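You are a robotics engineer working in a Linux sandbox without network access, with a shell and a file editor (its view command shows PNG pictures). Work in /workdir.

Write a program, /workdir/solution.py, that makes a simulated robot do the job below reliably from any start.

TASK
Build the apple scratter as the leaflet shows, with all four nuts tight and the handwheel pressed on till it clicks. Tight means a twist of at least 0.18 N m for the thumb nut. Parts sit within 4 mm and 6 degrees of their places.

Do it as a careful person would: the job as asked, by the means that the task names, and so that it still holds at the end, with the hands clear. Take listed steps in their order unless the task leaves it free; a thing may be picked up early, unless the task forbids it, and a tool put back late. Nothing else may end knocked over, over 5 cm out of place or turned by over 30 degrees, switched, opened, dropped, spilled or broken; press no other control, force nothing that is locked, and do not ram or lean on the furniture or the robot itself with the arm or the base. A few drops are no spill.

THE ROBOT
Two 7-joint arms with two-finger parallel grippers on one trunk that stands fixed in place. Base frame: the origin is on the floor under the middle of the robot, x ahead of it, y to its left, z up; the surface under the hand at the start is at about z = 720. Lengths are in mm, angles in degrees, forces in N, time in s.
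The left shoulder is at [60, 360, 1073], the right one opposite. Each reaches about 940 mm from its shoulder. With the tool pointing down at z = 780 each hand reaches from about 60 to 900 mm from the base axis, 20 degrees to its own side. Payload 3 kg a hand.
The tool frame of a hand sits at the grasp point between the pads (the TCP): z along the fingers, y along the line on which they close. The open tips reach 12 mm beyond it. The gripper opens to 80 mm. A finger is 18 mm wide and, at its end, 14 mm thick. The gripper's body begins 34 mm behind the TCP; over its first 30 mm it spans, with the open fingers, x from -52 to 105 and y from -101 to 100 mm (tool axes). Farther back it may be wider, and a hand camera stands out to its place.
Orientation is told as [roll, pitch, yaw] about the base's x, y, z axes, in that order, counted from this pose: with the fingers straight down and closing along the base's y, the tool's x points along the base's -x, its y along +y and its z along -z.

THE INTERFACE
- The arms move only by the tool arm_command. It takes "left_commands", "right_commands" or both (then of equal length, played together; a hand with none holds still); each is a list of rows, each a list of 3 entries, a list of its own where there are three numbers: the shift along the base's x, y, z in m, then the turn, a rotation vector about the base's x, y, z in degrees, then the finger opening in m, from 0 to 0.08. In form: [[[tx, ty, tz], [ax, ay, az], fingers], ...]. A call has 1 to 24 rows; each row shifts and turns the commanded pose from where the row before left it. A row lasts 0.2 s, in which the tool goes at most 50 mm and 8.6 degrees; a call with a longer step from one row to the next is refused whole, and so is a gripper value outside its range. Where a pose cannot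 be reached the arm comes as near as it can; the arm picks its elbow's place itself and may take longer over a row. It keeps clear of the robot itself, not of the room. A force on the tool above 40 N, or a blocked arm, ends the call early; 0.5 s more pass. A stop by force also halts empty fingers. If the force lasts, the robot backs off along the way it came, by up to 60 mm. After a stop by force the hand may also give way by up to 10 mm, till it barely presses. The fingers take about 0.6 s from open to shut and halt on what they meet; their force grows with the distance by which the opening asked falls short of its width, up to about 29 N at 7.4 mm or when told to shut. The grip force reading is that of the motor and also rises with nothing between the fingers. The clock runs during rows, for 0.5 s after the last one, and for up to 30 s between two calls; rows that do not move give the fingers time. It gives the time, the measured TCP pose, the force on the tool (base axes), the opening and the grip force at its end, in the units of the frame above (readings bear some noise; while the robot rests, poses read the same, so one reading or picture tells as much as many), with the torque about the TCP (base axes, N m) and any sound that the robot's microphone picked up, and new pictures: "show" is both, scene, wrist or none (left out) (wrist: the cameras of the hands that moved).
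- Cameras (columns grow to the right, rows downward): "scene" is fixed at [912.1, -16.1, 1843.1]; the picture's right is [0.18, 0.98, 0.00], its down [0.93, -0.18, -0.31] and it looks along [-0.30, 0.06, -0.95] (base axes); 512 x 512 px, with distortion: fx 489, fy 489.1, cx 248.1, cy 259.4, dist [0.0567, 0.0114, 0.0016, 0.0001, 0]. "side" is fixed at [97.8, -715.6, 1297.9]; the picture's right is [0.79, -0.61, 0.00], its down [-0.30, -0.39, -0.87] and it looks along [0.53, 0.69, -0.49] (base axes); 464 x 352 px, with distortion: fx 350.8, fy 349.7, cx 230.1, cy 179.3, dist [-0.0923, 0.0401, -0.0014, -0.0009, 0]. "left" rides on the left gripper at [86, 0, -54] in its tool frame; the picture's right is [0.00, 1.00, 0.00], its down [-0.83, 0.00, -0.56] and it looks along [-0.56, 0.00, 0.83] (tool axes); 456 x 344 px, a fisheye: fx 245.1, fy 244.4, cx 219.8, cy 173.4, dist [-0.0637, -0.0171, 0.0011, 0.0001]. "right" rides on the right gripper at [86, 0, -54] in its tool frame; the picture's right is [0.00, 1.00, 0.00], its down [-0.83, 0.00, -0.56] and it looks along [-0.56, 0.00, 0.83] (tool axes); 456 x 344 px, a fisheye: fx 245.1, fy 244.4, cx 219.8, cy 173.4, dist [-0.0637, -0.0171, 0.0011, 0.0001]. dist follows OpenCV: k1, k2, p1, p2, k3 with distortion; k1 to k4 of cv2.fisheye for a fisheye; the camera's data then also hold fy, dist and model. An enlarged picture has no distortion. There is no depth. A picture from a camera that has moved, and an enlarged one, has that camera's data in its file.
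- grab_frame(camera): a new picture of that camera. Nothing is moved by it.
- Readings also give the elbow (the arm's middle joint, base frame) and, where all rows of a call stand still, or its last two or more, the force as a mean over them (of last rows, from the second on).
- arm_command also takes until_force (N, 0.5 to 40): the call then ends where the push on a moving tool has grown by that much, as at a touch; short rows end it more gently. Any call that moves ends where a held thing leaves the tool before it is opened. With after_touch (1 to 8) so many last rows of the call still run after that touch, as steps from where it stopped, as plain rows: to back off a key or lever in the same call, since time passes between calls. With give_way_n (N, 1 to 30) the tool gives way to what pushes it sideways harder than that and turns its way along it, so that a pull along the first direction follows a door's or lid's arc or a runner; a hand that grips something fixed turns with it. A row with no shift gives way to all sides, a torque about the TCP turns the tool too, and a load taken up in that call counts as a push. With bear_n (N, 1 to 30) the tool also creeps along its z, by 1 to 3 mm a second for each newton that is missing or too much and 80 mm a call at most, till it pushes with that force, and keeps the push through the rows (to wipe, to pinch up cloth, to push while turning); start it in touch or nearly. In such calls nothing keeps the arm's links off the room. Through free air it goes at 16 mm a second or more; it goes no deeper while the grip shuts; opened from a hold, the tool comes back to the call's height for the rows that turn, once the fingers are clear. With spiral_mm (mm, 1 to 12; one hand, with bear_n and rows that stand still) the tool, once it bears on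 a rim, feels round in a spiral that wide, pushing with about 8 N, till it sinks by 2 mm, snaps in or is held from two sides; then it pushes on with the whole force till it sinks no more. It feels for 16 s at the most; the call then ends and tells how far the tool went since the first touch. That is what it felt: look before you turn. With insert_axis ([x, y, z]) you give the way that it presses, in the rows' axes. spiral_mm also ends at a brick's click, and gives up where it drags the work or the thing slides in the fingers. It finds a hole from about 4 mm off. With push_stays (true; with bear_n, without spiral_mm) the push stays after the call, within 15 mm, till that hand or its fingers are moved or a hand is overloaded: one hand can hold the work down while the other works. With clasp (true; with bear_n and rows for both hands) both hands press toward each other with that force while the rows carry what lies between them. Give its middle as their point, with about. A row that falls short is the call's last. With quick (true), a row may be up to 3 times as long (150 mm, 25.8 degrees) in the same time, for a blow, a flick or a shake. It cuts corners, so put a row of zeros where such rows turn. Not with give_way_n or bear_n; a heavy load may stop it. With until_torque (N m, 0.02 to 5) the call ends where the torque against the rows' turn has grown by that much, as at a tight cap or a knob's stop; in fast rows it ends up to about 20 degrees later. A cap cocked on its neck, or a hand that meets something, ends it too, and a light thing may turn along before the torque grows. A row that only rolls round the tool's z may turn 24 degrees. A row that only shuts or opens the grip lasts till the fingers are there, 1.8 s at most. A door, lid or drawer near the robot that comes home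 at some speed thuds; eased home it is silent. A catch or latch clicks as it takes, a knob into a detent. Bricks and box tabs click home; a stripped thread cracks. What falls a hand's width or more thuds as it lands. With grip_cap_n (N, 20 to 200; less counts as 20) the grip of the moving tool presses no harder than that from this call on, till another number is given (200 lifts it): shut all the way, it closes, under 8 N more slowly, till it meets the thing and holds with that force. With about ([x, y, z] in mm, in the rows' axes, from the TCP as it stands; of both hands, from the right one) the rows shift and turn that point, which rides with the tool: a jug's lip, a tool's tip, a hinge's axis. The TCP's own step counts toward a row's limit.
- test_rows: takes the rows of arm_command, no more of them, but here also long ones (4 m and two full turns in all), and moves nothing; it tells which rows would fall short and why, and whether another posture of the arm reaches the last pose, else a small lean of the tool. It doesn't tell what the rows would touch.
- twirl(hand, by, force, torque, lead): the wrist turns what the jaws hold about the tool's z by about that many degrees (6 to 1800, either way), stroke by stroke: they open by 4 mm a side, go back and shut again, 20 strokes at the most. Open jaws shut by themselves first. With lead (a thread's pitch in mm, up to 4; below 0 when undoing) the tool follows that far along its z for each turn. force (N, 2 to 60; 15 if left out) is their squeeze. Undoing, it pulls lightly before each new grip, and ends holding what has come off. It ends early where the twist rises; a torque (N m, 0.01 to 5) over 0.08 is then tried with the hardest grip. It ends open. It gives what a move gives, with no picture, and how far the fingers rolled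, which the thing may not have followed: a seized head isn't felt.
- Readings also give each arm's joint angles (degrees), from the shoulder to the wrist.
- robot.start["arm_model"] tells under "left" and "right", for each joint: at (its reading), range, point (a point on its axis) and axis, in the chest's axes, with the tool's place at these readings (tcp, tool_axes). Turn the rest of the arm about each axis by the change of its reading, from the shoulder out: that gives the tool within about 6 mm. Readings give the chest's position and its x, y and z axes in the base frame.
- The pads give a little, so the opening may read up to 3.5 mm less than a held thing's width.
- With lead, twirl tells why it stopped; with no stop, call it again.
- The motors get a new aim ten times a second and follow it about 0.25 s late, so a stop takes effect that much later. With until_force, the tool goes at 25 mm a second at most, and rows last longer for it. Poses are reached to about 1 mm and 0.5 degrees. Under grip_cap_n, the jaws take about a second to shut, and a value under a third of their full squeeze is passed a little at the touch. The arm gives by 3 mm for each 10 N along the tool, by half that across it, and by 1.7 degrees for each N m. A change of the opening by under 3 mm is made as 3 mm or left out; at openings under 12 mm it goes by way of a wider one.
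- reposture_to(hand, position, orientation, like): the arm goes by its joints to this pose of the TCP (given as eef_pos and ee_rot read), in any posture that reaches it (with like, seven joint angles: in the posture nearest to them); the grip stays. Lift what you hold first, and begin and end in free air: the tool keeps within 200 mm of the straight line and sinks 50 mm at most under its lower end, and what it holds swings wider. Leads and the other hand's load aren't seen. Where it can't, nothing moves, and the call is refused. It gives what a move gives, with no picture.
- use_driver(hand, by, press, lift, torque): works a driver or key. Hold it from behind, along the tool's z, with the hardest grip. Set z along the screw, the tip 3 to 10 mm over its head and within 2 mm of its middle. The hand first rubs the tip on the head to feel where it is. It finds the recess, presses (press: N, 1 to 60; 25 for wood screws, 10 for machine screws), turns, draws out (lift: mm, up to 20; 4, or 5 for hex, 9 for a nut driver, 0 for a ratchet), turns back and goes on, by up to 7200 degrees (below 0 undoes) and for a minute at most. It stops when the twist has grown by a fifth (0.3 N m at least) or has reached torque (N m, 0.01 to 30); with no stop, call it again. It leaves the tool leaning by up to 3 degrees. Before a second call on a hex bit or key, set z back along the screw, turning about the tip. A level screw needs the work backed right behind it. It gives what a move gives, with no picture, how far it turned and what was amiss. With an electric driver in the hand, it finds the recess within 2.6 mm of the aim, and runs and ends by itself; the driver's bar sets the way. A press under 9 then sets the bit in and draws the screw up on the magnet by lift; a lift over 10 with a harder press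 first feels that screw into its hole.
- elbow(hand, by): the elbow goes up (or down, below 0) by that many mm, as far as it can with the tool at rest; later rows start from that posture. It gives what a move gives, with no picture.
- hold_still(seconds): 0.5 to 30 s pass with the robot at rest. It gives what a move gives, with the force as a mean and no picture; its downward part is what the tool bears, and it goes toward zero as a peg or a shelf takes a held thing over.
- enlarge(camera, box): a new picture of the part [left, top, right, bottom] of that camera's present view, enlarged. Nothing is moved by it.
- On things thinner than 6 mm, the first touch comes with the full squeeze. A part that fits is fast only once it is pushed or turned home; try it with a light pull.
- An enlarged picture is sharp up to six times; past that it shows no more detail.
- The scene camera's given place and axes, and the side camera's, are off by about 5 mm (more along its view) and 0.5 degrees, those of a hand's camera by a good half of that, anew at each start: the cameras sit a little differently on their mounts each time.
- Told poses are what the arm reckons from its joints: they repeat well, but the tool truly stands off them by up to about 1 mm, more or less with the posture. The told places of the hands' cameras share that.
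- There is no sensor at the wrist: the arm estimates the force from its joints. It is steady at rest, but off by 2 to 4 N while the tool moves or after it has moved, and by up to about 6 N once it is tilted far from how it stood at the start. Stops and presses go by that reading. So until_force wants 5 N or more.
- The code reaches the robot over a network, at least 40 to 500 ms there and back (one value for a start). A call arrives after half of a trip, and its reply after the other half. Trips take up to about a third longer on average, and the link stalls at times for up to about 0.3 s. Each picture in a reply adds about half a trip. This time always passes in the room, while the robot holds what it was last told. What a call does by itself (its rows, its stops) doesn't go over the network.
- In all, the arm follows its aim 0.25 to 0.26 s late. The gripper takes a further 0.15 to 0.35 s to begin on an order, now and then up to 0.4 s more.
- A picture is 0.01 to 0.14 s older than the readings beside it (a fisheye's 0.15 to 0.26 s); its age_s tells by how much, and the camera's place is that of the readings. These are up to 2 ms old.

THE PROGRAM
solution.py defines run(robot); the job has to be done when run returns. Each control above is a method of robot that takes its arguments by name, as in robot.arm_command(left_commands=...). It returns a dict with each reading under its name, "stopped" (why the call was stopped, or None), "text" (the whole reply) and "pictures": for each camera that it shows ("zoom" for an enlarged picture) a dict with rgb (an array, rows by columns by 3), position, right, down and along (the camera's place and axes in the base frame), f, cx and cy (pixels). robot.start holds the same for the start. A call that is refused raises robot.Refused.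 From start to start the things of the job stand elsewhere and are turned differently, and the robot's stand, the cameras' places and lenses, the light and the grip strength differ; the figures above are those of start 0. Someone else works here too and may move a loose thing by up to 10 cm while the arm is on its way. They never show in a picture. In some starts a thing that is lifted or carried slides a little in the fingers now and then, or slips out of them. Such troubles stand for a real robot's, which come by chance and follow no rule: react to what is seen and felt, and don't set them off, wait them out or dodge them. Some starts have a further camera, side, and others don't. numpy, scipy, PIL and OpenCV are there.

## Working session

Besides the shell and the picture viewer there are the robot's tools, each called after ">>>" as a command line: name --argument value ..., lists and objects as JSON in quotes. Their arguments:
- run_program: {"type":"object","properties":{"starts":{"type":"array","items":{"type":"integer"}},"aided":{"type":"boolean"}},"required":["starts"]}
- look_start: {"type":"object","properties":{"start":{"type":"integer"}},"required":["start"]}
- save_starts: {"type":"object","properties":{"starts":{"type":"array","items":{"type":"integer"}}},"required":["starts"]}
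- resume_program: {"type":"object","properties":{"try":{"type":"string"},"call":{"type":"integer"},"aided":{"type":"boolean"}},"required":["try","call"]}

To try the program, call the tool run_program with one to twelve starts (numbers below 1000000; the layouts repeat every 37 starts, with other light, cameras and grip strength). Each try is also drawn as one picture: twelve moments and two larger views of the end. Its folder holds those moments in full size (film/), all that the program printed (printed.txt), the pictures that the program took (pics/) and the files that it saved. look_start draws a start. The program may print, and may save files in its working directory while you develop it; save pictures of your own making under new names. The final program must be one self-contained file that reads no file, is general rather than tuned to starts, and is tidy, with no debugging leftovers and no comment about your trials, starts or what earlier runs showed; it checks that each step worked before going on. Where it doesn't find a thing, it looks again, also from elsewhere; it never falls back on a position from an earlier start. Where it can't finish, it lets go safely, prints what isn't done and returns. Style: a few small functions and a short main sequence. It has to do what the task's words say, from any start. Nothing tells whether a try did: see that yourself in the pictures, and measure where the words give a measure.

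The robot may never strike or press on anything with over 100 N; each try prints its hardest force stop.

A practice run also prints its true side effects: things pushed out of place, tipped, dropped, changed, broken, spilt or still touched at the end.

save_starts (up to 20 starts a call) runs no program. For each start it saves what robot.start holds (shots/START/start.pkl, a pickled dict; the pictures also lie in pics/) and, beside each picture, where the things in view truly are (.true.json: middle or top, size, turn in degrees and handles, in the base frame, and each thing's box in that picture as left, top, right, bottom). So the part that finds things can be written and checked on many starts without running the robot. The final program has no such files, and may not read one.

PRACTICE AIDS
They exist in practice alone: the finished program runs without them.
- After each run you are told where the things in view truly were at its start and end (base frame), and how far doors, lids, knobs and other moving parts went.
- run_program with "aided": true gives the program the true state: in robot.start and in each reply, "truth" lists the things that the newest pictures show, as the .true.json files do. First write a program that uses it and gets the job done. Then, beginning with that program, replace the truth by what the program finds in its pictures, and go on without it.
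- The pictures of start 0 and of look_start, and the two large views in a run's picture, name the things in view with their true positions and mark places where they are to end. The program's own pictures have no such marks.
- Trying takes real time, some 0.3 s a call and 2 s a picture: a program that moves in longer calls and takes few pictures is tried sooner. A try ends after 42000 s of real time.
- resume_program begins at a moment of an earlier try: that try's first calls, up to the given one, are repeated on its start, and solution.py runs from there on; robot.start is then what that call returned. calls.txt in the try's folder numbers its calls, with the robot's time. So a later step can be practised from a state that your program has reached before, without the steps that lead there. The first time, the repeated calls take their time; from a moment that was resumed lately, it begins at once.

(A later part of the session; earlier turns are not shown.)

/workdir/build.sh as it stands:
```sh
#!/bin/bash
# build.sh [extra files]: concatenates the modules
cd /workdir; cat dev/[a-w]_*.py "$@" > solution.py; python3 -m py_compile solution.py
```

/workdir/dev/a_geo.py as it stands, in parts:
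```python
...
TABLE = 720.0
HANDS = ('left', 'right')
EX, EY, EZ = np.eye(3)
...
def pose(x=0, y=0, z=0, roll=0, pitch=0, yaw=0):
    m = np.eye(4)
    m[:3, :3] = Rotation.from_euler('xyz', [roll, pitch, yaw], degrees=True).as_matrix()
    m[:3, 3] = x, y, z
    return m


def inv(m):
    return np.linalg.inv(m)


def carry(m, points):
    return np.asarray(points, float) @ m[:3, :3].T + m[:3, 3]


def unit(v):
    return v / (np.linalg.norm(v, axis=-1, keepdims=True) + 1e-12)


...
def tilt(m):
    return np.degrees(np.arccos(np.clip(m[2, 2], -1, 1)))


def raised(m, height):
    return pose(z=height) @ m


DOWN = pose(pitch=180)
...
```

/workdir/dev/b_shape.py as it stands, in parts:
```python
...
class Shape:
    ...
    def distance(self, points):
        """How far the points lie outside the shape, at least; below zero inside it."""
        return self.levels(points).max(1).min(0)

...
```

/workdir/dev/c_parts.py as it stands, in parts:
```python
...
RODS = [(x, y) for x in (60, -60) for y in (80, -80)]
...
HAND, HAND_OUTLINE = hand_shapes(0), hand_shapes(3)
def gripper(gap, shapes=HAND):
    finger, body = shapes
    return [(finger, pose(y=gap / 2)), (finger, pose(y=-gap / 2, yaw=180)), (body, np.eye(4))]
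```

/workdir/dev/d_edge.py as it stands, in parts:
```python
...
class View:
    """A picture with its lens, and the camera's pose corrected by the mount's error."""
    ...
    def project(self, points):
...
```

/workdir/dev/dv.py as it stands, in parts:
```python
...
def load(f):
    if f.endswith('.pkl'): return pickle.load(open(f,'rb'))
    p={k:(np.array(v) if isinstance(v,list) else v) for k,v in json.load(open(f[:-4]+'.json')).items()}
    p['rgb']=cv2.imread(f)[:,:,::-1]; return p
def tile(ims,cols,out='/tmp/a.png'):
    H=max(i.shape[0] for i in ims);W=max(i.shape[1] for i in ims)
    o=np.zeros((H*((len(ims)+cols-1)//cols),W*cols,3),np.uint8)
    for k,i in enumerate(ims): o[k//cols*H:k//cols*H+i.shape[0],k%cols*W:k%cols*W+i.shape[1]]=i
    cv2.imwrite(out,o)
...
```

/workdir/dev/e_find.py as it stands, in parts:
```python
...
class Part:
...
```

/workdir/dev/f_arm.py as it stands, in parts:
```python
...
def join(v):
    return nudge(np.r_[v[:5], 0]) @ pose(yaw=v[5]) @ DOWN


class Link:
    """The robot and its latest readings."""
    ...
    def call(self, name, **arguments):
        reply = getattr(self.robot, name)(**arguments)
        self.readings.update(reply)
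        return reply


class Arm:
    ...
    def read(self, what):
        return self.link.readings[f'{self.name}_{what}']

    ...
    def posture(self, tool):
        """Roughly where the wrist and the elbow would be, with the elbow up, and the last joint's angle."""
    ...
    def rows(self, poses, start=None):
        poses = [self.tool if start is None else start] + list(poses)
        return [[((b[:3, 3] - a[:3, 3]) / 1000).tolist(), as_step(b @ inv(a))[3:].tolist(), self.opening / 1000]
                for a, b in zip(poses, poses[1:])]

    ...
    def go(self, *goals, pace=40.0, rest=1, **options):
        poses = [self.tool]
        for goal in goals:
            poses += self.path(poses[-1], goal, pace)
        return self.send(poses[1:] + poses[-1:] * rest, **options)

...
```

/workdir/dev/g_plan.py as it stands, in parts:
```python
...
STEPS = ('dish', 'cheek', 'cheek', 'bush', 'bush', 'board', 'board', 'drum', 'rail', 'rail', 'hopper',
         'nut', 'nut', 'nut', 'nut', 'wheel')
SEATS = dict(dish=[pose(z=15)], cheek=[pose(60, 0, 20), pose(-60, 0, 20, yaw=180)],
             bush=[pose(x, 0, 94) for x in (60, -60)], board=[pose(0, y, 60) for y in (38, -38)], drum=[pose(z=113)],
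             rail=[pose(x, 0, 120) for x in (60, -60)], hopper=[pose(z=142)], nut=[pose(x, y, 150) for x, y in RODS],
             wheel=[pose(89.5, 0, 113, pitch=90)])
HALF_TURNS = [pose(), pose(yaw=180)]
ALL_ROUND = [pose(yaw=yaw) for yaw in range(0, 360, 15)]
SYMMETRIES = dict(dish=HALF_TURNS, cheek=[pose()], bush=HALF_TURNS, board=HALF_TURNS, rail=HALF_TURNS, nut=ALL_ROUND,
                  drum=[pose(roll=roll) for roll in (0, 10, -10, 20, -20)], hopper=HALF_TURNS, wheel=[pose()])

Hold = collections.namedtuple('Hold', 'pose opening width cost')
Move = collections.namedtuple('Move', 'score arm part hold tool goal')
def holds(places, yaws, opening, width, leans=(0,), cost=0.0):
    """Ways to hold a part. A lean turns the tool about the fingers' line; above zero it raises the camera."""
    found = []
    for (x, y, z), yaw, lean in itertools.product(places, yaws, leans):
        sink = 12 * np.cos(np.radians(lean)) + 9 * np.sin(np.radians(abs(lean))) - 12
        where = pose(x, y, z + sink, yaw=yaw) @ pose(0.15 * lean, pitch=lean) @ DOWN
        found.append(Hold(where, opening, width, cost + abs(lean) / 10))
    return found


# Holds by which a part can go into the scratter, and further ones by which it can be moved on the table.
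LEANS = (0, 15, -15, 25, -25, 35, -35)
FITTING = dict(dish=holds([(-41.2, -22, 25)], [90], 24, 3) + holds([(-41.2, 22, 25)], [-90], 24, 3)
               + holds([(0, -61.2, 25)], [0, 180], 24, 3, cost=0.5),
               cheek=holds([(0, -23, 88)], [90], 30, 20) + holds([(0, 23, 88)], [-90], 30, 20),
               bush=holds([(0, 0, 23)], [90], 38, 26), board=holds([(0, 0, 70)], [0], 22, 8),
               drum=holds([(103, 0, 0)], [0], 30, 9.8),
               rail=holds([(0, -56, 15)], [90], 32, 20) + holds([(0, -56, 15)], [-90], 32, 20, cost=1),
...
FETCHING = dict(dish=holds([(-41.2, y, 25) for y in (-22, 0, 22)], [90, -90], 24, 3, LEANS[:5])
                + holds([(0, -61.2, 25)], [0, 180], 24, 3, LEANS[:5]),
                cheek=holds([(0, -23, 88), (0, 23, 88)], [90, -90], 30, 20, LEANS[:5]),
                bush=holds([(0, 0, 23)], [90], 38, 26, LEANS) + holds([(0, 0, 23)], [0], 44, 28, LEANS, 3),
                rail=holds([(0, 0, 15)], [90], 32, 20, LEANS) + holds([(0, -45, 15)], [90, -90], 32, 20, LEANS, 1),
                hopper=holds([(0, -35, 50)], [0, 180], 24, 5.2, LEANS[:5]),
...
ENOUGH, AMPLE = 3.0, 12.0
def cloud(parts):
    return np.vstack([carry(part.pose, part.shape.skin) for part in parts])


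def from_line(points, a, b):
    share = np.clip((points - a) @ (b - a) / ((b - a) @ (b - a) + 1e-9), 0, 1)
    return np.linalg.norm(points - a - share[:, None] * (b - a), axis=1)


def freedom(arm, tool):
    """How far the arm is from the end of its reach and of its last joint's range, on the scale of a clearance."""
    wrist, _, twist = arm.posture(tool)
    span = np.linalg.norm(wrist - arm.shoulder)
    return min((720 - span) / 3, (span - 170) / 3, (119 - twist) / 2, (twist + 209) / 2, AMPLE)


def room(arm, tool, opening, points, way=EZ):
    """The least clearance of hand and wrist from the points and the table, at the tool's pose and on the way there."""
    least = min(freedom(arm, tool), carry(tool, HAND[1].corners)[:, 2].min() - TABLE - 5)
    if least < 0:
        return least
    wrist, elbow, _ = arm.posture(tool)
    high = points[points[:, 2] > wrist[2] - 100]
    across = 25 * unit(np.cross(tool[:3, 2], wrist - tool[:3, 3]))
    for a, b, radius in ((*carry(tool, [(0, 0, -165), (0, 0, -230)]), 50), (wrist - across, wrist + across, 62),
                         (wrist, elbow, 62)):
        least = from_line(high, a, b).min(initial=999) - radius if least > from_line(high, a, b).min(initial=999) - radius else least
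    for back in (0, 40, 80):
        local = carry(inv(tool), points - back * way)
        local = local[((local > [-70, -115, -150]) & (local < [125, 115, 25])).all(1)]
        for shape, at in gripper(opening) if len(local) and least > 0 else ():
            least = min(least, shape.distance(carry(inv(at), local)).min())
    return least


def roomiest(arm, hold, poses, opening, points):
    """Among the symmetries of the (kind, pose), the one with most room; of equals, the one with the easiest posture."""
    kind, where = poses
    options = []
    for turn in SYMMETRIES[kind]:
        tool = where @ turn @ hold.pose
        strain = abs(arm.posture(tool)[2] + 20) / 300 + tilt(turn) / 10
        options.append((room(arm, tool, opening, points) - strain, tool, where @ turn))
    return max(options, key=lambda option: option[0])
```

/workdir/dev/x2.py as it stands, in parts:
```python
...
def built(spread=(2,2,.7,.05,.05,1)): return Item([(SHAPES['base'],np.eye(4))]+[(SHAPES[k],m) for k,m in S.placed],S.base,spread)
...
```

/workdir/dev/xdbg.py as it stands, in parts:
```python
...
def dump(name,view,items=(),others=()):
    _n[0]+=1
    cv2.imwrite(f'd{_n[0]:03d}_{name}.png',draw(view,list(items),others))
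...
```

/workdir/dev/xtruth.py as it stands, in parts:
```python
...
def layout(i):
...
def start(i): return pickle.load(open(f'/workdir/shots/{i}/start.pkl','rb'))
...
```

```bash
cd /workdir; python3 - <<'E'
s=open('dev/g_plan.py').read()
s=s.replace("""hopper=[pose(z=142)], nut=[pose(x, y, 150) for x, y in RODS],
             wheel=[pose(89.5, 0, 113, pitch=90)])""","""hopper=[pose(z=142)],
             nut=[pose(x, y, 150, yaw=-90 * np.sign(y)) for x, y in RODS], wheel=[pose(89.5, 0, 113, pitch=90)])""")
s=s.replace("""hopper=HALF_TURNS, wheel=[pose()])
""","""hopper=HALF_TURNS, wheel=[pose()])
SEAT_TURNS = {**SYMMETRIES, 'nut': [pose(yaw=yaw) for yaw in range(-30, 31, 15)], 'wheel': ALL_ROUND}
""")
a=s.index('def room(')
s=s[:a]+'''def room(arm, tool, opening, points, way=EZ):
    """The least clearance of hand and wrist from the points and the table, at the tool's pose and on the way there."""
    least = min(freedom(arm, tool), carry(tool, HAND[1].corners)[:, 2].min() - TABLE - 5)
    if least < 0:
        return least
    wrist, elbow, _ = arm.posture(tool)
    high = points[points[:, 2] > wrist[2] - 100]
    across = 25 * unit(np.cross(tool[:3, 2], wrist - tool[:3, 3]))
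    limbs = (*carry(tool, [(0, 0, -165), (0, 0, -230)]), 50), (wrist - across, wrist + across, 62), (wrist, elbow, 62)
    least = min(least, *(from_line(high, a, b).min(initial=999) - radius for a, b, radius in limbs))
    points = points[np.abs(points - tool[:3, 3]).max(1) < 220]
    for back in (0, 40, 80):
        local = carry(inv(tool), points - back * way)
        local = local[((local > [-70, -115, -150]) & (local < [125, 115, 25])).all(1)]
        for shape, at in gripper(opening) if len(local) and least > 0 else ():
            least = min(least, shape.distance(carry(inv(at), local)).min())
    return least


def roomiest(arm, hold, where, turns, points, way=EZ):
    """The score and the pose of the turn that leaves most room; of equals, the one with the easiest posture."""
    options = []
    for turn in turns:
        tool = where @ turn @ hold.pose
        strain = abs(arm.posture(tool)[2] + 20) / 300 + tilt(turn) / 10 + abs(way[2] - 1) * (1 - tool[2, 0]) * 3
        options.append((room(arm, tool, hold.opening, points, way) - strain - hold.cost, where @ turn))
    return max(options, key=lambda option: option[0])


class Bench:
    """What stands where: the base, the (kind, pose on the base) built onto it, the loose parts and the fixtures."""

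    def __init__(self, base, built, loose, fixed):
        self.base, self.built, self.loose, self.fixed = base, list(built), list(loose), list(fixed)

    def copy(self):
        return Bench(self.base, self.built, self.loose, self.fixed)

    def standing(self):
        return [Part('base', self.base)] + [Part(kind, self.base @ at) for kind, at in self.built] + self.fixed

    def things(self, but=None):
        return self.standing() + [part for part in self.loose if part is not but]

    def free_seats(self, kind):
        taken = [at[:3, 3] for other, at in self.built if other == kind]
        return [seat for seat in SEATS[kind] if not any(np.linalg.norm(seat[:3, 3] - t) < 20 for t in taken)]

    def record(self, move):
        self.loose.remove(move.part)
        self.built.append((move.part.kind, inv(self.base) @ move.goal))


def takes(arms, bench, part, ways):
    """The ways to take the part up, as moves without a goal, best first."""
    points, moves = cloud(bench.things(but=part)), []
    for arm, hold in itertools.product(arms, ways):
        score, turned = roomiest(arm, hold, part.pose, SYMMETRIES[part.kind], points)
        own = carry(inv(hold.pose), part.shape.skin)
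        if min(shape.distance(carry(inv(at), own)).min() for shape, at in gripper(hold.opening)) > -1.5:
            moves.append(Move(score, arm, part, hold, turned @ hold.pose, None))
    return sorted(moves, key=lambda move: -move.score)


def best_fitting(arms, bench, parts):
    """The move with most room that takes one of the parts to a free seat."""
    best, rank = None, -np.inf
    for part in parts:
        points = cloud(bench.things(but=part))
        way = bench.base[:3, 0] if part.kind == 'wheel' else EZ
        for take, seat in itertools.product(takes(arms, bench, part, FITTING[part.kind]), bench.free_seats(part.kind)):
            if take.score + 0.1 * (take.score + AMPLE) > rank:
                score, goal = roomiest(take.arm, take.hold, bench.base @ seat, SEAT_TURNS[part.kind], points, way)
                worth = min(score, take.score) + 0.1 * (score + take.score)
                if worth > rank:
                    best, rank = take._replace(score=min(score, take.score), goal=goal), worth
    return best


def awkward(arms, bench):
    """The loose parts that will have no good way to their seats in their turn, each with the bench of that time."""
    bench = bench.copy()
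    for kind in STEPS[len(bench.built):]:
        move = best_fitting(arms, bench, [part for part in bench.loose if part.kind == kind])
        if move.score < ENOUGH:
            yield move.part, bench.copy()
        bench.record(move)
'''
open('dev/g_plan.py','w').write(s)
E
cat >> dev/xtruth.py <<'E'
WHEELS=pickle.load(open('/tmp/wheels.pkl','rb')); WH={0:(811,-305,-126),1:(814,-366,122),2:(830,-285,-9),3:(885,-255,125),5:(849,-198,115),6:(797,-452,34),7:(781,-230,62),9:(864,-229,-132),11:(813,-325,96),14:(942,-252,-84),16:(803,-402,-81),22:(807,-343,128),26:(941,-370,144),33:(665,-210,-81)}
def bench_of(i):
    lay=layout(i); d=[m for k,m in lay if k=='drum'][0]
    w=WH.get(i) or (*WHEELS[i][:2],i*77)
    loose=[Part(k,m) for k,m in lay if k!='base']+[Part('wheel',pose(w[0],w[1],720,yaw=w[2]))]
    leaf={2:(816,32),3:(893,74)}.get(i,(d[0,3]+101,d[1,3]-16.5-209))
    fixed=[Part('leaflet',pose(*leaf,720)),Part('cradle',d)]+[Part('rack',m) for k,m in lay if k=='board']
    return Bench([m for k,m in lay if k=='base'][0],[],loose,fixed)
def fake_arms():
    class Rb: start=start(1)
    link=Link(Rb()); return [Arm(link,h) for h in HANDS]
E
cat > /tmp/p1.py <<'E'
exec(open('/workdir/dev/dv.py').read()); exec(open('/workdir/dev/xtruth.py').read())
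arms=fake_arms()
for i in map(int,sys.argv[1:]):
    b0=bench_of(i); b=b0.copy(); t=time.time(); line=f'{i}:'
    for kind in STEPS:
        m=best_fitting(arms,b,[p for p in b.loose if p.kind==kind])
        if m.score<3:
            tk=takes(arms,b,m.part,FITTING[kind])[0].score
            f=takes(arms,b0,m.part,FITTING[kind]+FETCHING[kind])[0].score
            line+=f' {kind}[{m.score:.0f} take {tk:.0f} fetch0 {f:.0f}]'
        b.record(m)
    print(line,f'{time.time()-t:.0f}s',flush=True)
E
(python3 /tmp/p1.py $(seq 0 18) > /tmp/o1 2>&1 & python3 /tmp/p1.py $(seq 19 36) > /tmp/o2 2>&1; wait); cat /tmp/o1 /tmp/o2
```

```text
0: cheek[-2 take -2 fetch0 10] rail[-19 take -19 fetch0 10] nut[3 take 3 fetch0 10] nut[-2 take -2 fetch0 8] nut[-4 take -4 fetch0 2] 3s
1: rail[-14 take -14 fetch0 12] nut[-0 take -0 fetch0 -0] nut[-0 take -0 fetch0 1] nut[-4 take -4 fetch0 10] 4s
2: cheek[2 take 2 fetch0 5] bush[1 take 1 fetch0 10] bush[1 take 1 fetch0 9] 3s
3: cheek[2 take 2 fetch0 12] nut[-4 take -4 fetch0 8] nut[-13 take -13 fetch0 -2] nut[-17 take -17 fetch0 -3] wheel[-11 take -11 fetch0 6] 3s
4: bush[-4 take -4 fetch0 8] nut[-4 take -4 fetch0 3] nut[-6 take -6 fetch0 9] nut[-15 take -15 fetch0 -0] 2s
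5: cheek[2 take 2 fetch0 12] bush[1 take 1 fetch0 11] bush[-4 take -4 fetch0 5] nut[-4 take -4 fetch0 -3] nut[-21 take -21 fetch0 1] wheel[-3 take -3 fetch0 10] 3s
6: cheek[1 take 1 fetch0 10] bush[-5 take -5 fetch0 9] rail[-7 take -7 fetch0 -3] rail[-14 take -14 fetch0 12] 3s
7: bush[-10 take -10 fetch0 -2] drum[2 take 2 fetch0 -1] nut[-2 take -2 fetch0 -2] 3s
8: bush[-2 take -2 fetch0 4] nut[2 take 2 fetch0 12] nut[-4 take -4 fetch0 8] wheel[-1 take -1 fetch0 10] 4s
9: nut[-3 take -3 fetch0 12] wheel[-6 take -6 fetch0 9] 4s
10: cheek[2 take 2 fetch0 12] bush[1 take 1 fetch0 11] rail[-5 take -5 fetch0 12] nut[-0 take -0 fetch0 10] nut[-2 take -2 fetch0 7] nut[-5 take -5 fetch0 2] 4s
11: cheek[-1 take -1 fetch0 10] nut[2 take 2 fetch0 10] wheel[-43 take 12 fetch0 12] 3s
12: cheek[2 take 2 fetch0 12] nut[-0 take -0 fetch0 12] nut[-5 take -5 fetch0 10] wheel[-22 take -22 fetch0 5] 4s
13: cheek[2 take 2 fetch0 12] nut[-2 take -2 fetch0 5] nut[-10 take -10 fetch0 7] wheel[-23 take -23 fetch0 1] 3s
14: bush[0 take 0 fetch0 7] nut[-2 take -2 fetch0 10] nut[-10 take -10 fetch0 1] nut[-12 take -12 fetch0 9] wheel[-30 take -30 fetch0 -5] 3s
15: rail[-9 take -9 fetch0 12] nut[-25 take -25 fetch0 -4] wheel[-27 take -27 fetch0 -3] 2s
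16: nut[2 take 2 fetch0 10] 2s
17: cheek[2 take 2 fetch0 12] rail[-3 take -3 fetch0 12] nut[-3 take -3 fetch0 12] nut[-9 take -9 fetch0 9] wheel[-19 take -19 fetch0 5] 3s
18: cheek[2 take 2 fetch0 3] bush[-3 take -3 fetch0 -3] nut[1 take 1 fetch0 12] nut[-1 take -1 fetch0 10] nut[-4 take -4 fetch0 12] nut[-5 take -5 fetch0 6] wheel[-17 take -17 fetch0 7] 6s
19: cheek[2 take 2 fetch0 12] bush[-5 take -5 fetch0 9] rail[-13 take -13 fetch0 12] nut[-1 take -1 fetch0 9] 4s
20: cheek[-5 take -5 fetch0 10] bush[-1 take -1 fetch0 9] nut[-4 take -4 fetch0 6] nut[-4 take -4 fetch0 5] 3s
21: rail[-6 take -6 fetch0 12] nut[-0 take -0 fetch0 4] nut[-2 take -2 fetch0 12] nut[-4 take -4 fetch0 12] 4s
22: cheek[2 take 2 fetch0 12] nut[-3 take -3 fetch0 10] nut[-8 take -8 fetch0 4] nut[-14 take -14 fetch0 4] 3s
23: cheek[2 take 2 fetch0 12] nut[3 take 3 fetch0 12] nut[-4 take -4 fetch0 12] nut[-11 take -11 fetch0 -3] nut[-12 take -12 fetch0 -2] wheel[-2 take -2 fetch0 10] 4s
24: drum[2 take 2 fetch0 2] rail[-11 take -11 fetch0 12] nut[-3 take -3 fetch0 9] 4s
25: cheek[2 take 2 fetch0 12] rail[-1 take -1 fetch0 12] nut[-2 take -2 fetch0 6] nut[-2 take -2 fetch0 10] nut[-12 take -12 fetch0 1] 3s
26: rail[-1 take -1 fetch0 12] nut[1 take 1 fetch0 4] nut[-15 take -15 fetch0 -2] nut[-21 take -21 fetch0 -3] wheel[-28 take -28 fetch0 4] 3s
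27: bush[-7 take -7 fetch0 7] rail[-1 take -1 fetch0 12] nut[-8 take -8 fetch0 5] 2s
28: cheek[2 take 2 fetch0 10] nut[3 take 3 fetch0 3] nut[-4 take -4 fetch0 1] nut[-5 take -5 fetch0 -1] wheel[-20 take -20 fetch0 4] 3s
29: rail[-1 take -1 fetch0 9] rail[-9 take -9 fetch0 -7] nut[-4 take -4 fetch0 10] 3s
30: cheek[2 take 2 fetch0 12] bush[-4 take -4 fetch0 9] rail[-11 take -11 fetch0 12] nut[-1 take -1 fetch0 3] nut[-5 take -5 fetch0 3] wheel[-3 take -3 fetch0 10] 4s
31: bush[-1 take -1 fetch0 10] nut[-2 take -2 fetch0 8] nut[-3 take -3 fetch0 4] 4s
32: cheek[2 take 2 fetch0 10] rail[-1 take -1 fetch0 12] wheel[2 take 2 fetch0 10] 3s
33: cheek[2 take 2 fetch0 12] nut[-3 take -3 fetch0 10] nut[-18 take -18 fetch0 -3] nut[-18 take -18 fetch0 -3] wheel[-1 take -1 fetch0 12] 3s
34: cheek[2 take 2 fetch0 10] rail[-2 take -2 fetch0 7] nut[-3 take -3 fetch0 9] nut[-5 take -5 fetch0 1] 4s
35: cheek[2 take 2 fetch0 12] rail[-1 take -1 fetch0 7] wheel[-4 take -4 fetch0 10] 3s
36: nut[-2 take -2 fetch0 5] nut[-3 take -3 fetch0 12] 4s
```

```bash
cd /workdir; cat > dev/x4.py <<'E'

def run(robot):
    link=Link(robot); L,R=Arm(link,'left'),Arm(link,'right'); out=[]
    L.go(pose(400,480,1080)@DOWN)
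    for k,goal in enumerate([pose(600,-330,900,yaw=-35),pose(600,-330,900,yaw=55),pose(330,-200,900,yaw=140),pose(700,-200,900,yaw=100)]):
        R.go(goal@DOWN,rest=3)
        for cam in ('side','scene'):
            v=View(robot.start['pictures'][cam]); c=carry(R.tool,[[0,0,-150]]); u=v.project(c)[0]; h=230*v.lens['f']/np.linalg.norm(c[0]-v.pose[:3,3]); H,W=v.rgb.shape[:2]
            try:
                p=link.call('enlarge',camera=cam,box=[int(max(0,u[0]-h)),int(max(0,u[1]-h)),int(min(W,u[0]+h)),int(min(H,u[1]+h))])['pictures']['zoom']
                out.append(dict(picture=p,tool=R.tool,elbow=R.read('elbow'),joints=R.read('joint angles')))
            except Exception as e: print(e)
    pickle.dump(out,open('views.pkl','wb'))
    R.go(pose(600,-360,900,yaw=180)@DOWN)
    for lean in (0,15,25,35,45):
        goal=pose(960,-360,745,yaw=180)@pose(pitch=lean)@DOWN
        poses=[raised(pose(-250+k*30)@goal,150-k*30) for k in range(6)]+[pose(-100+k*10)@goal for k in range(1,11)]
        r=link.call('test_rows',right_commands=R.rows(poses)); print(lean,r['text'][:260],[k for k in r if k not in link.robot.start])
        for lo in range(770,900,5):
            g=pose(60+lo,-360,745,yaw=180)@pose(pitch=lean)@DOWN
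            r=link.call('test_rows',right_commands=R.rows([raised(pose(-100)@g,100),pose(-20)@g,g]))
            if 'every row' not in r['text']: print('   limit',lo,round(np.linalg.norm(R.posture(g)[0]-R.shoulder),1),r['text'][:150]); break
E
./build.sh dev/xdbg.py dev/x4.py
```

```text
(no output)
```

>>> run_program --starts '[0]' --aided true

```text
start 0: the program ran to its end; ended at 49 s after 112 calls; force stops 0; side effects: none; picture: runs/019_start0/film.png
truly, at the start (base frame, mm): scratter base middle [624.0, 48.0, 801.0], turned -102.0 degrees; pulp dish middle [713.0, 444.0, 735.0], turned 170.0 degrees; oak cheek middle [566.0, 181.0, 770.0], turned -93.0 degrees; top rail middle [585.0, -92.0, 731.0], turned -94.0 degrees; bronze bush middle [439.0, 39.0, 733.0], turned -150.0 degrees; oak cheek middle [571.0, 238.0, 770.0], turned 90.0 degrees; top rail middle [508.0, -144.0, 731.0], turned -90.0 degrees; bronze bush middle [317.0, -88.0, 733.0], turned -82.0 degrees; breast board middle [550.0, 350.0, 768.0], turned 0.0 degrees; breast board middle [550.0, 310.0, 768.0], turned 0.0 degrees; studded drum middle [741.0, 259.0, 758.0], turned 180.0 degrees; green hopper middle [526.0, -296.0, 751.0], turned 30.0 degrees; thumb nut middle [640.0, -143.0, 731.0], turned 31.0 degrees; thumb nut middle [786.0, -3.0, 731.0], turned -24.0 degrees; thumb nut middle [790.0, -60.0, 731.0], turned -126.0 degrees; thumb nut middle [786.0, 98.0, 731.0], turned -17.0 degrees
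truly, at the end (base frame, mm): scratter base middle [624.0, 48.0, 801.0], turned -102.0 degrees; pulp dish middle [713.0, 444.0, 735.0], turned 170.0 degrees; oak cheek middle [566.0, 181.0, 770.0], turned -93.0 degrees; top rail middle [585.0, -92.0, 731.0], turned -94.0 degrees; bronze bush middle [439.0, 39.0, 733.0], turned -150.0 degrees; oak cheek middle [571.0, 238.0, 770.0], turned 90.0 degrees; top rail middle [508.0, -144.0, 731.0], turned -90.0 degrees; bronze bush middle [317.0, -88.0, 733.0], turned -82.0 degrees; breast board middle [550.0, 350.0, 768.0], turned 0.0 degrees; breast board middle [550.0, 310.0, 768.0], turned 0.0 degrees; studded drum middle [741.0, 259.0, 758.0], turned 180.0 degrees; green hopper middle [526.0, -296.0, 751.0], turned 30.0 degrees; thumb nut middle [640.0, -143.0, 731.0], turned 31.0 degrees; thumb nut middle [786.0, -3.0, 731.0], turned -24.0 degrees; thumb nut middle [790.0, -60.0, 731.0], turned -126.0 degrees; thumb nut middle [786.0, 98.0, 731.0], turned -17.0 degrees
0 right hand would fall short: row 6, 7, 8, 9, 10, 11, 12, 13, 14, 15, 16 (row 6: the arm is stretched; short by 4.0 mm and 0.0 degrees; no clear posture reaches the last pose from here) ['right hand would fall short']
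   limit 800 722.0 right hand would fall short: row 3 (row 3: the arm is stretched; short by 4.0 mm and 0.0 degrees; no clear posture reaches the last pose from here; it
15 right hand would fall short: row 11, 12, 13, 14, 15, 16 (row 11: the arm is stretched; short by 9.0 mm and 0.0 degrees; no clear posture reaches the last pose from here) ['right hand would fall short']
   limit 845 722.1 right hand would fall short: row 3 (row 3: the arm is stretched; short by 4.0 mm and 0.0 degrees; no clear posture reaches the last pose from here)
25 right hand would fall short: row 13, 14, 15, 16 (row 13: the arm is stretched; short by 7.0 mm and 0.0 degrees; no clear posture reaches the last pose from here) ['right hand would fall short']
   limit 870 724.7 right hand would fall short: row 3 (row 3: the arm is stretched; short by 7.0 mm and 0.0 degrees; no clear posture reaches the last pose from here)
35 right hand would fall short: row 15, 16 (row 15: the arm is stretched; short by 11.0 mm and 0.0 degrees; no clear posture reaches the last pose from here) ['right hand would fall short']
   limit 885 724.7 right hand would fall short: row 3 (row 3: the arm is stretched; short by 7.0 mm and 0.0 degrees; no clear posture reaches the last pose from here)
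45 right hand would fall short: row 15, 16 (row 15: the arm is stretched; short by 5.0 mm and 0.0 degrees; no clear posture reaches the last pose from here) ['right hand would fall short']
   limit 890 723.5 right hand would fall short: row 3 (row 3: the arm is stretched; short by 5.0 mm and 0.0 degrees; no clear posture reaches the last pose from here)
```

```bash
cd /workdir; cat > /tmp/w1.py <<'E'
exec(open('/workdir/dev/dv.py').read()); exec(open('/workdir/dev/xtruth.py').read())
R=fake_arms()[1]; ims=[]
for o in pickle.load(open('/workdir/runs/019_start0/views.pkl','rb')):
    v=View(o['picture']); im=np.uint8(255*(v.rgb[:,:,::-1]/255)**.8).copy(); tool=o['tool']
    wrist,elbow,_=R.posture(tool); across=25*unit(np.cross(tool[:3,2],wrist-tool[:3,3]))
    sph=unit(np.random.randn(300,3))
    for a,b,r in ((*carry(tool,[(0,0,-165),(0,0,-230)]),50),(wrist-across,wrist+across,62),(wrist,elbow,62)):
        cv2.polylines(im,[cv2.convexHull(np.int32(v.project(np.vstack([a+r*sph,b+r*sph]))))],True,(255,255,0),1)
    for s,at in gripper(80):
        for h in s.hulls: cv2.polylines(im,[cv2.convexHull(np.int32(v.project(carry(tool@at,h.points))))],True,(255,0,255),1)
    ims.append(cv2.resize(im,(400,400*im.shape[0]//im.shape[1])) if im.shape[1]>im.shape[0] else cv2.resize(im,(400*im.shape[1]//im.shape[0],400)))
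tile(ims[::2]+ims[1::2],4)
E
python3 /tmp/w1.py
```

```text
(no output)
```

View /tmp/a.png

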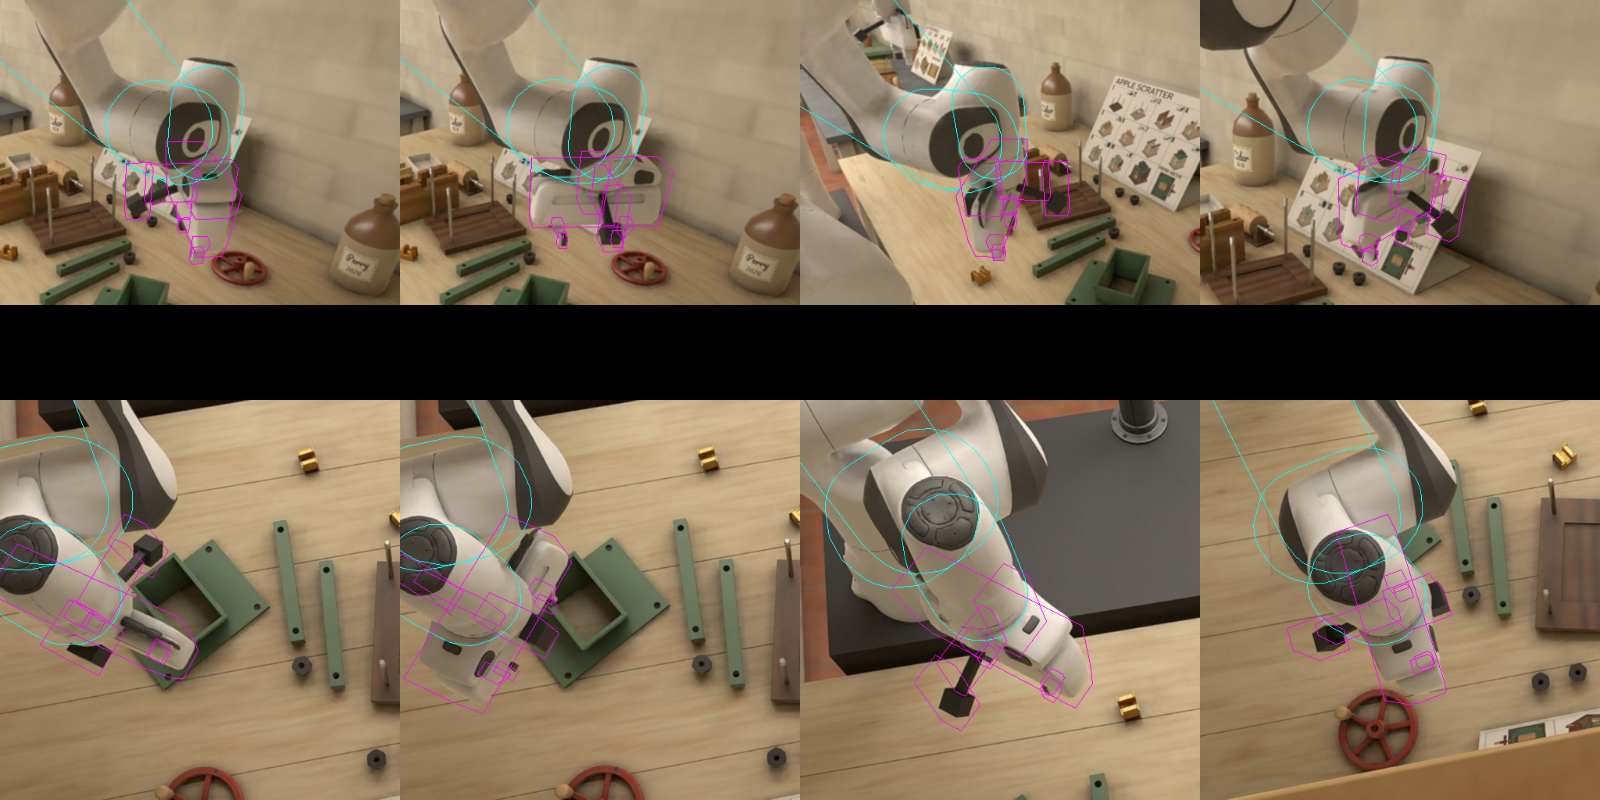

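```bash
cd /workdir; python3 - <<'E'
s=open('dev/g_plan.py').read()
s=s.replace("""    across = 25 * unit(np.cross(tool[:3, 2], wrist - tool[:3, 3]))
    limbs = (*carry(tool, [(0, 0, -165), (0, 0, -230)]), 50), (wrist - across, wrist + across, 62), (wrist, elbow, 62)
""","""    knuckle = wrist + 78 * unit(np.cross(tool[:3, 2], wrist - tool[:3, 3]))
    limbs = (*carry(tool, [(0, 0, -150), (0, 0, -245)]), 48), (wrist, knuckle, 54), (knuckle, elbow, 50)
""")
s=s.replace("min((720 - span) / 3,","min((719 - span) / 2,")
s=s.replace("LEANS = (0, 15, -15, 25, -25, 35, -35)","LEANS = (0, 10, -10, 20, -20, 30, 40)")
s=s.replace("""    return max(options, key=lambda option: option[0])""","""    return max(options, key=lambda option: option[0])""")
s=s.replace("strain = abs(arm.posture(tool)[2] + 20) / 300 +","strain = abs(arm.posture(tool)[2] + 20) / 600 +")
s=s.replace("cost + abs(lean) / 10))","cost + abs(lean) / 20))")
open('dev/g_plan.py','w').write(s)
E
cat > /tmp/p1.py <<'E'
exec(open('/workdir/dev/dv.py').read()); exec(open('/workdir/dev/xtruth.py').read())
arms=fake_arms()
def why(m,b):
    out=[f'free {freedom(m.arm,m.tool):.0f}']
    for t in b.things(but=m.part):
        r=room(m.arm,m.tool,m.hold.opening,cloud([t]))
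        if r<min(4,freedom(m.arm,m.tool))-.01: out.append(f'{t.kind} {r:.0f}')
    return f'{m.arm.name[0]} lean {tilt(m.tool@DOWN):.0f} '+' '.join(out)
for i in map(int,sys.argv[1:]):
    b0=bench_of(i); b=b0.copy(); t=time.time(); line=''
    for kind in STEPS:
        m=best_fitting(arms,b,[p for p in b.loose if p.kind==kind])
        if m.score<3:
            tk=takes(arms,b,m.part,FITTING[kind])[0]
            f=takes(arms,b0,m.part,FITTING[kind]+FETCHING[kind])[0]
            if f.score<2.5 or tk.score>=3: line+=f' {kind}({m.part.pose[0,3]:.0f},{m.part.pose[1,3]:.0f})[{m.score:.0f} take {tk.score:.0f} fetch0 {f.score:.0f}: {why(f,b0)}]'
            elif kind=='cheek': line+=f' cheek[{m.score:.1f} {why(tk,b)}]'
        b.record(m)
    if line: print(i,line,flush=True)
E
(python3 /tmp/p1.py $(seq 0 18) > /tmp/o1 2>&1 & python3 /tmp/p1.py $(seq 19 36) > /tmp/o2 2>&1; wait); cat /tmp/o1 /tmp/o2
```

```text
0  cheek[-1.6 r lean 0 free 12 base -1]
2  cheek[2.4 l lean 0 free 12 cheek 2]
3  cheek[2.4 l lean 0 free 12 cheek 2] nut(829,31)[-20 take -20 fetch0 0: l lean 30 free 2] nut(847,-44)[-26 take -26 fetch0 0: r lean 40 free 10 base 2]
4  nut(826,-9)[-23 take -23 fetch0 1: r lean 40 free 8 base 3]
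5  cheek[2.4 l lean 0 free 12 cheek 2]
6  cheek[1.1 r lean 0 free 12 base 1] rail(791,-59)[-7 take -7 fetch0 -2: r lean 10 free -0]
7  bush(819,-34)[-15 take -15 fetch0 -1: r lean 20 free 2 base -0] drum(791,226)[2 take 2 fetch0 -1: l lean 0 free 12 cheek -1]
10  cheek[2.4 l lean 0 free 12 cheek 2]
11  cheek[-0.6 l lean 0 free 12 base -1] wheel(813,-325)[-65 take 12 fetch0 12: r lean 0 free 12]
12  cheek[2.3 r lean 0 free 12 cheek 2]
13  cheek[2.3 l lean 0 free 12 cheek 2] wheel(896,-132)[-35 take -35 fetch0 1: r lean 30 free 7]
14  wheel(942,-252)[-46 take -46 fetch0 -2: r lean 40 free -0]
15  nut(874,43)[-38 take -38 fetch0 -5: l lean 40 free -2] wheel(932,-237)[-42 take -42 fetch0 2: r lean 40 free 4]
17  cheek[2.4 l lean 0 free 12 cheek 2]
18  bush(787,10)[-5 take -5 fetch0 -5: l lean 0 free -5]
19  cheek[2.4 l lean 0 free 12 cheek 2]
20  cheek[-5.2 l lean 0 free 12 base -5]
22  cheek[2.4 l lean 0 free 12 cheek 2]
23  cheek[2.3 r lean 0 free 12 cheek 2] nut(817,-13)[-18 take -18 fetch0 -2: l lean 20 free 3 base -1]
24  drum(741,276)[2 take 2 fetch0 2: l lean 20 free 11]
25  cheek[2.3 r lean 0 free 12 cheek 2] nut(881,222)[-18 take -18 fetch0 -1: l lean 20 free 4 leaflet 0 drum -0]
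26  nut(834,-25)[-23 take -23 fetch0 -1: r lean 20 free -0] nut(914,249)[-32 take -32 fetch0 -2: l lean 30 free -1]
28  cheek[2.4 l lean 0 free 12 cheek 2]
29  rail(619,-144)[-9 take -9 fetch0 -2: r lean 40 free 12 hopper 1]
30  cheek[2.4 l lean 0 free 12 cheek 2]
32  cheek[2.3 r lean 0 free 12 cheek 2]
33  cheek[2.4 l lean 0 free 12 cheek 2] nut(838,-15)[-27 take -27 fetch0 -1: r lean 20 free 1 base -0] nut(867,-84)[-28 take -28 fetch0 0: r lean 20 free 1]
34  cheek[2.3 r lean 0 free 12 base 4 cheek 2]
35  cheek[2.4 l lean 0 free 12 cheek 2]
```

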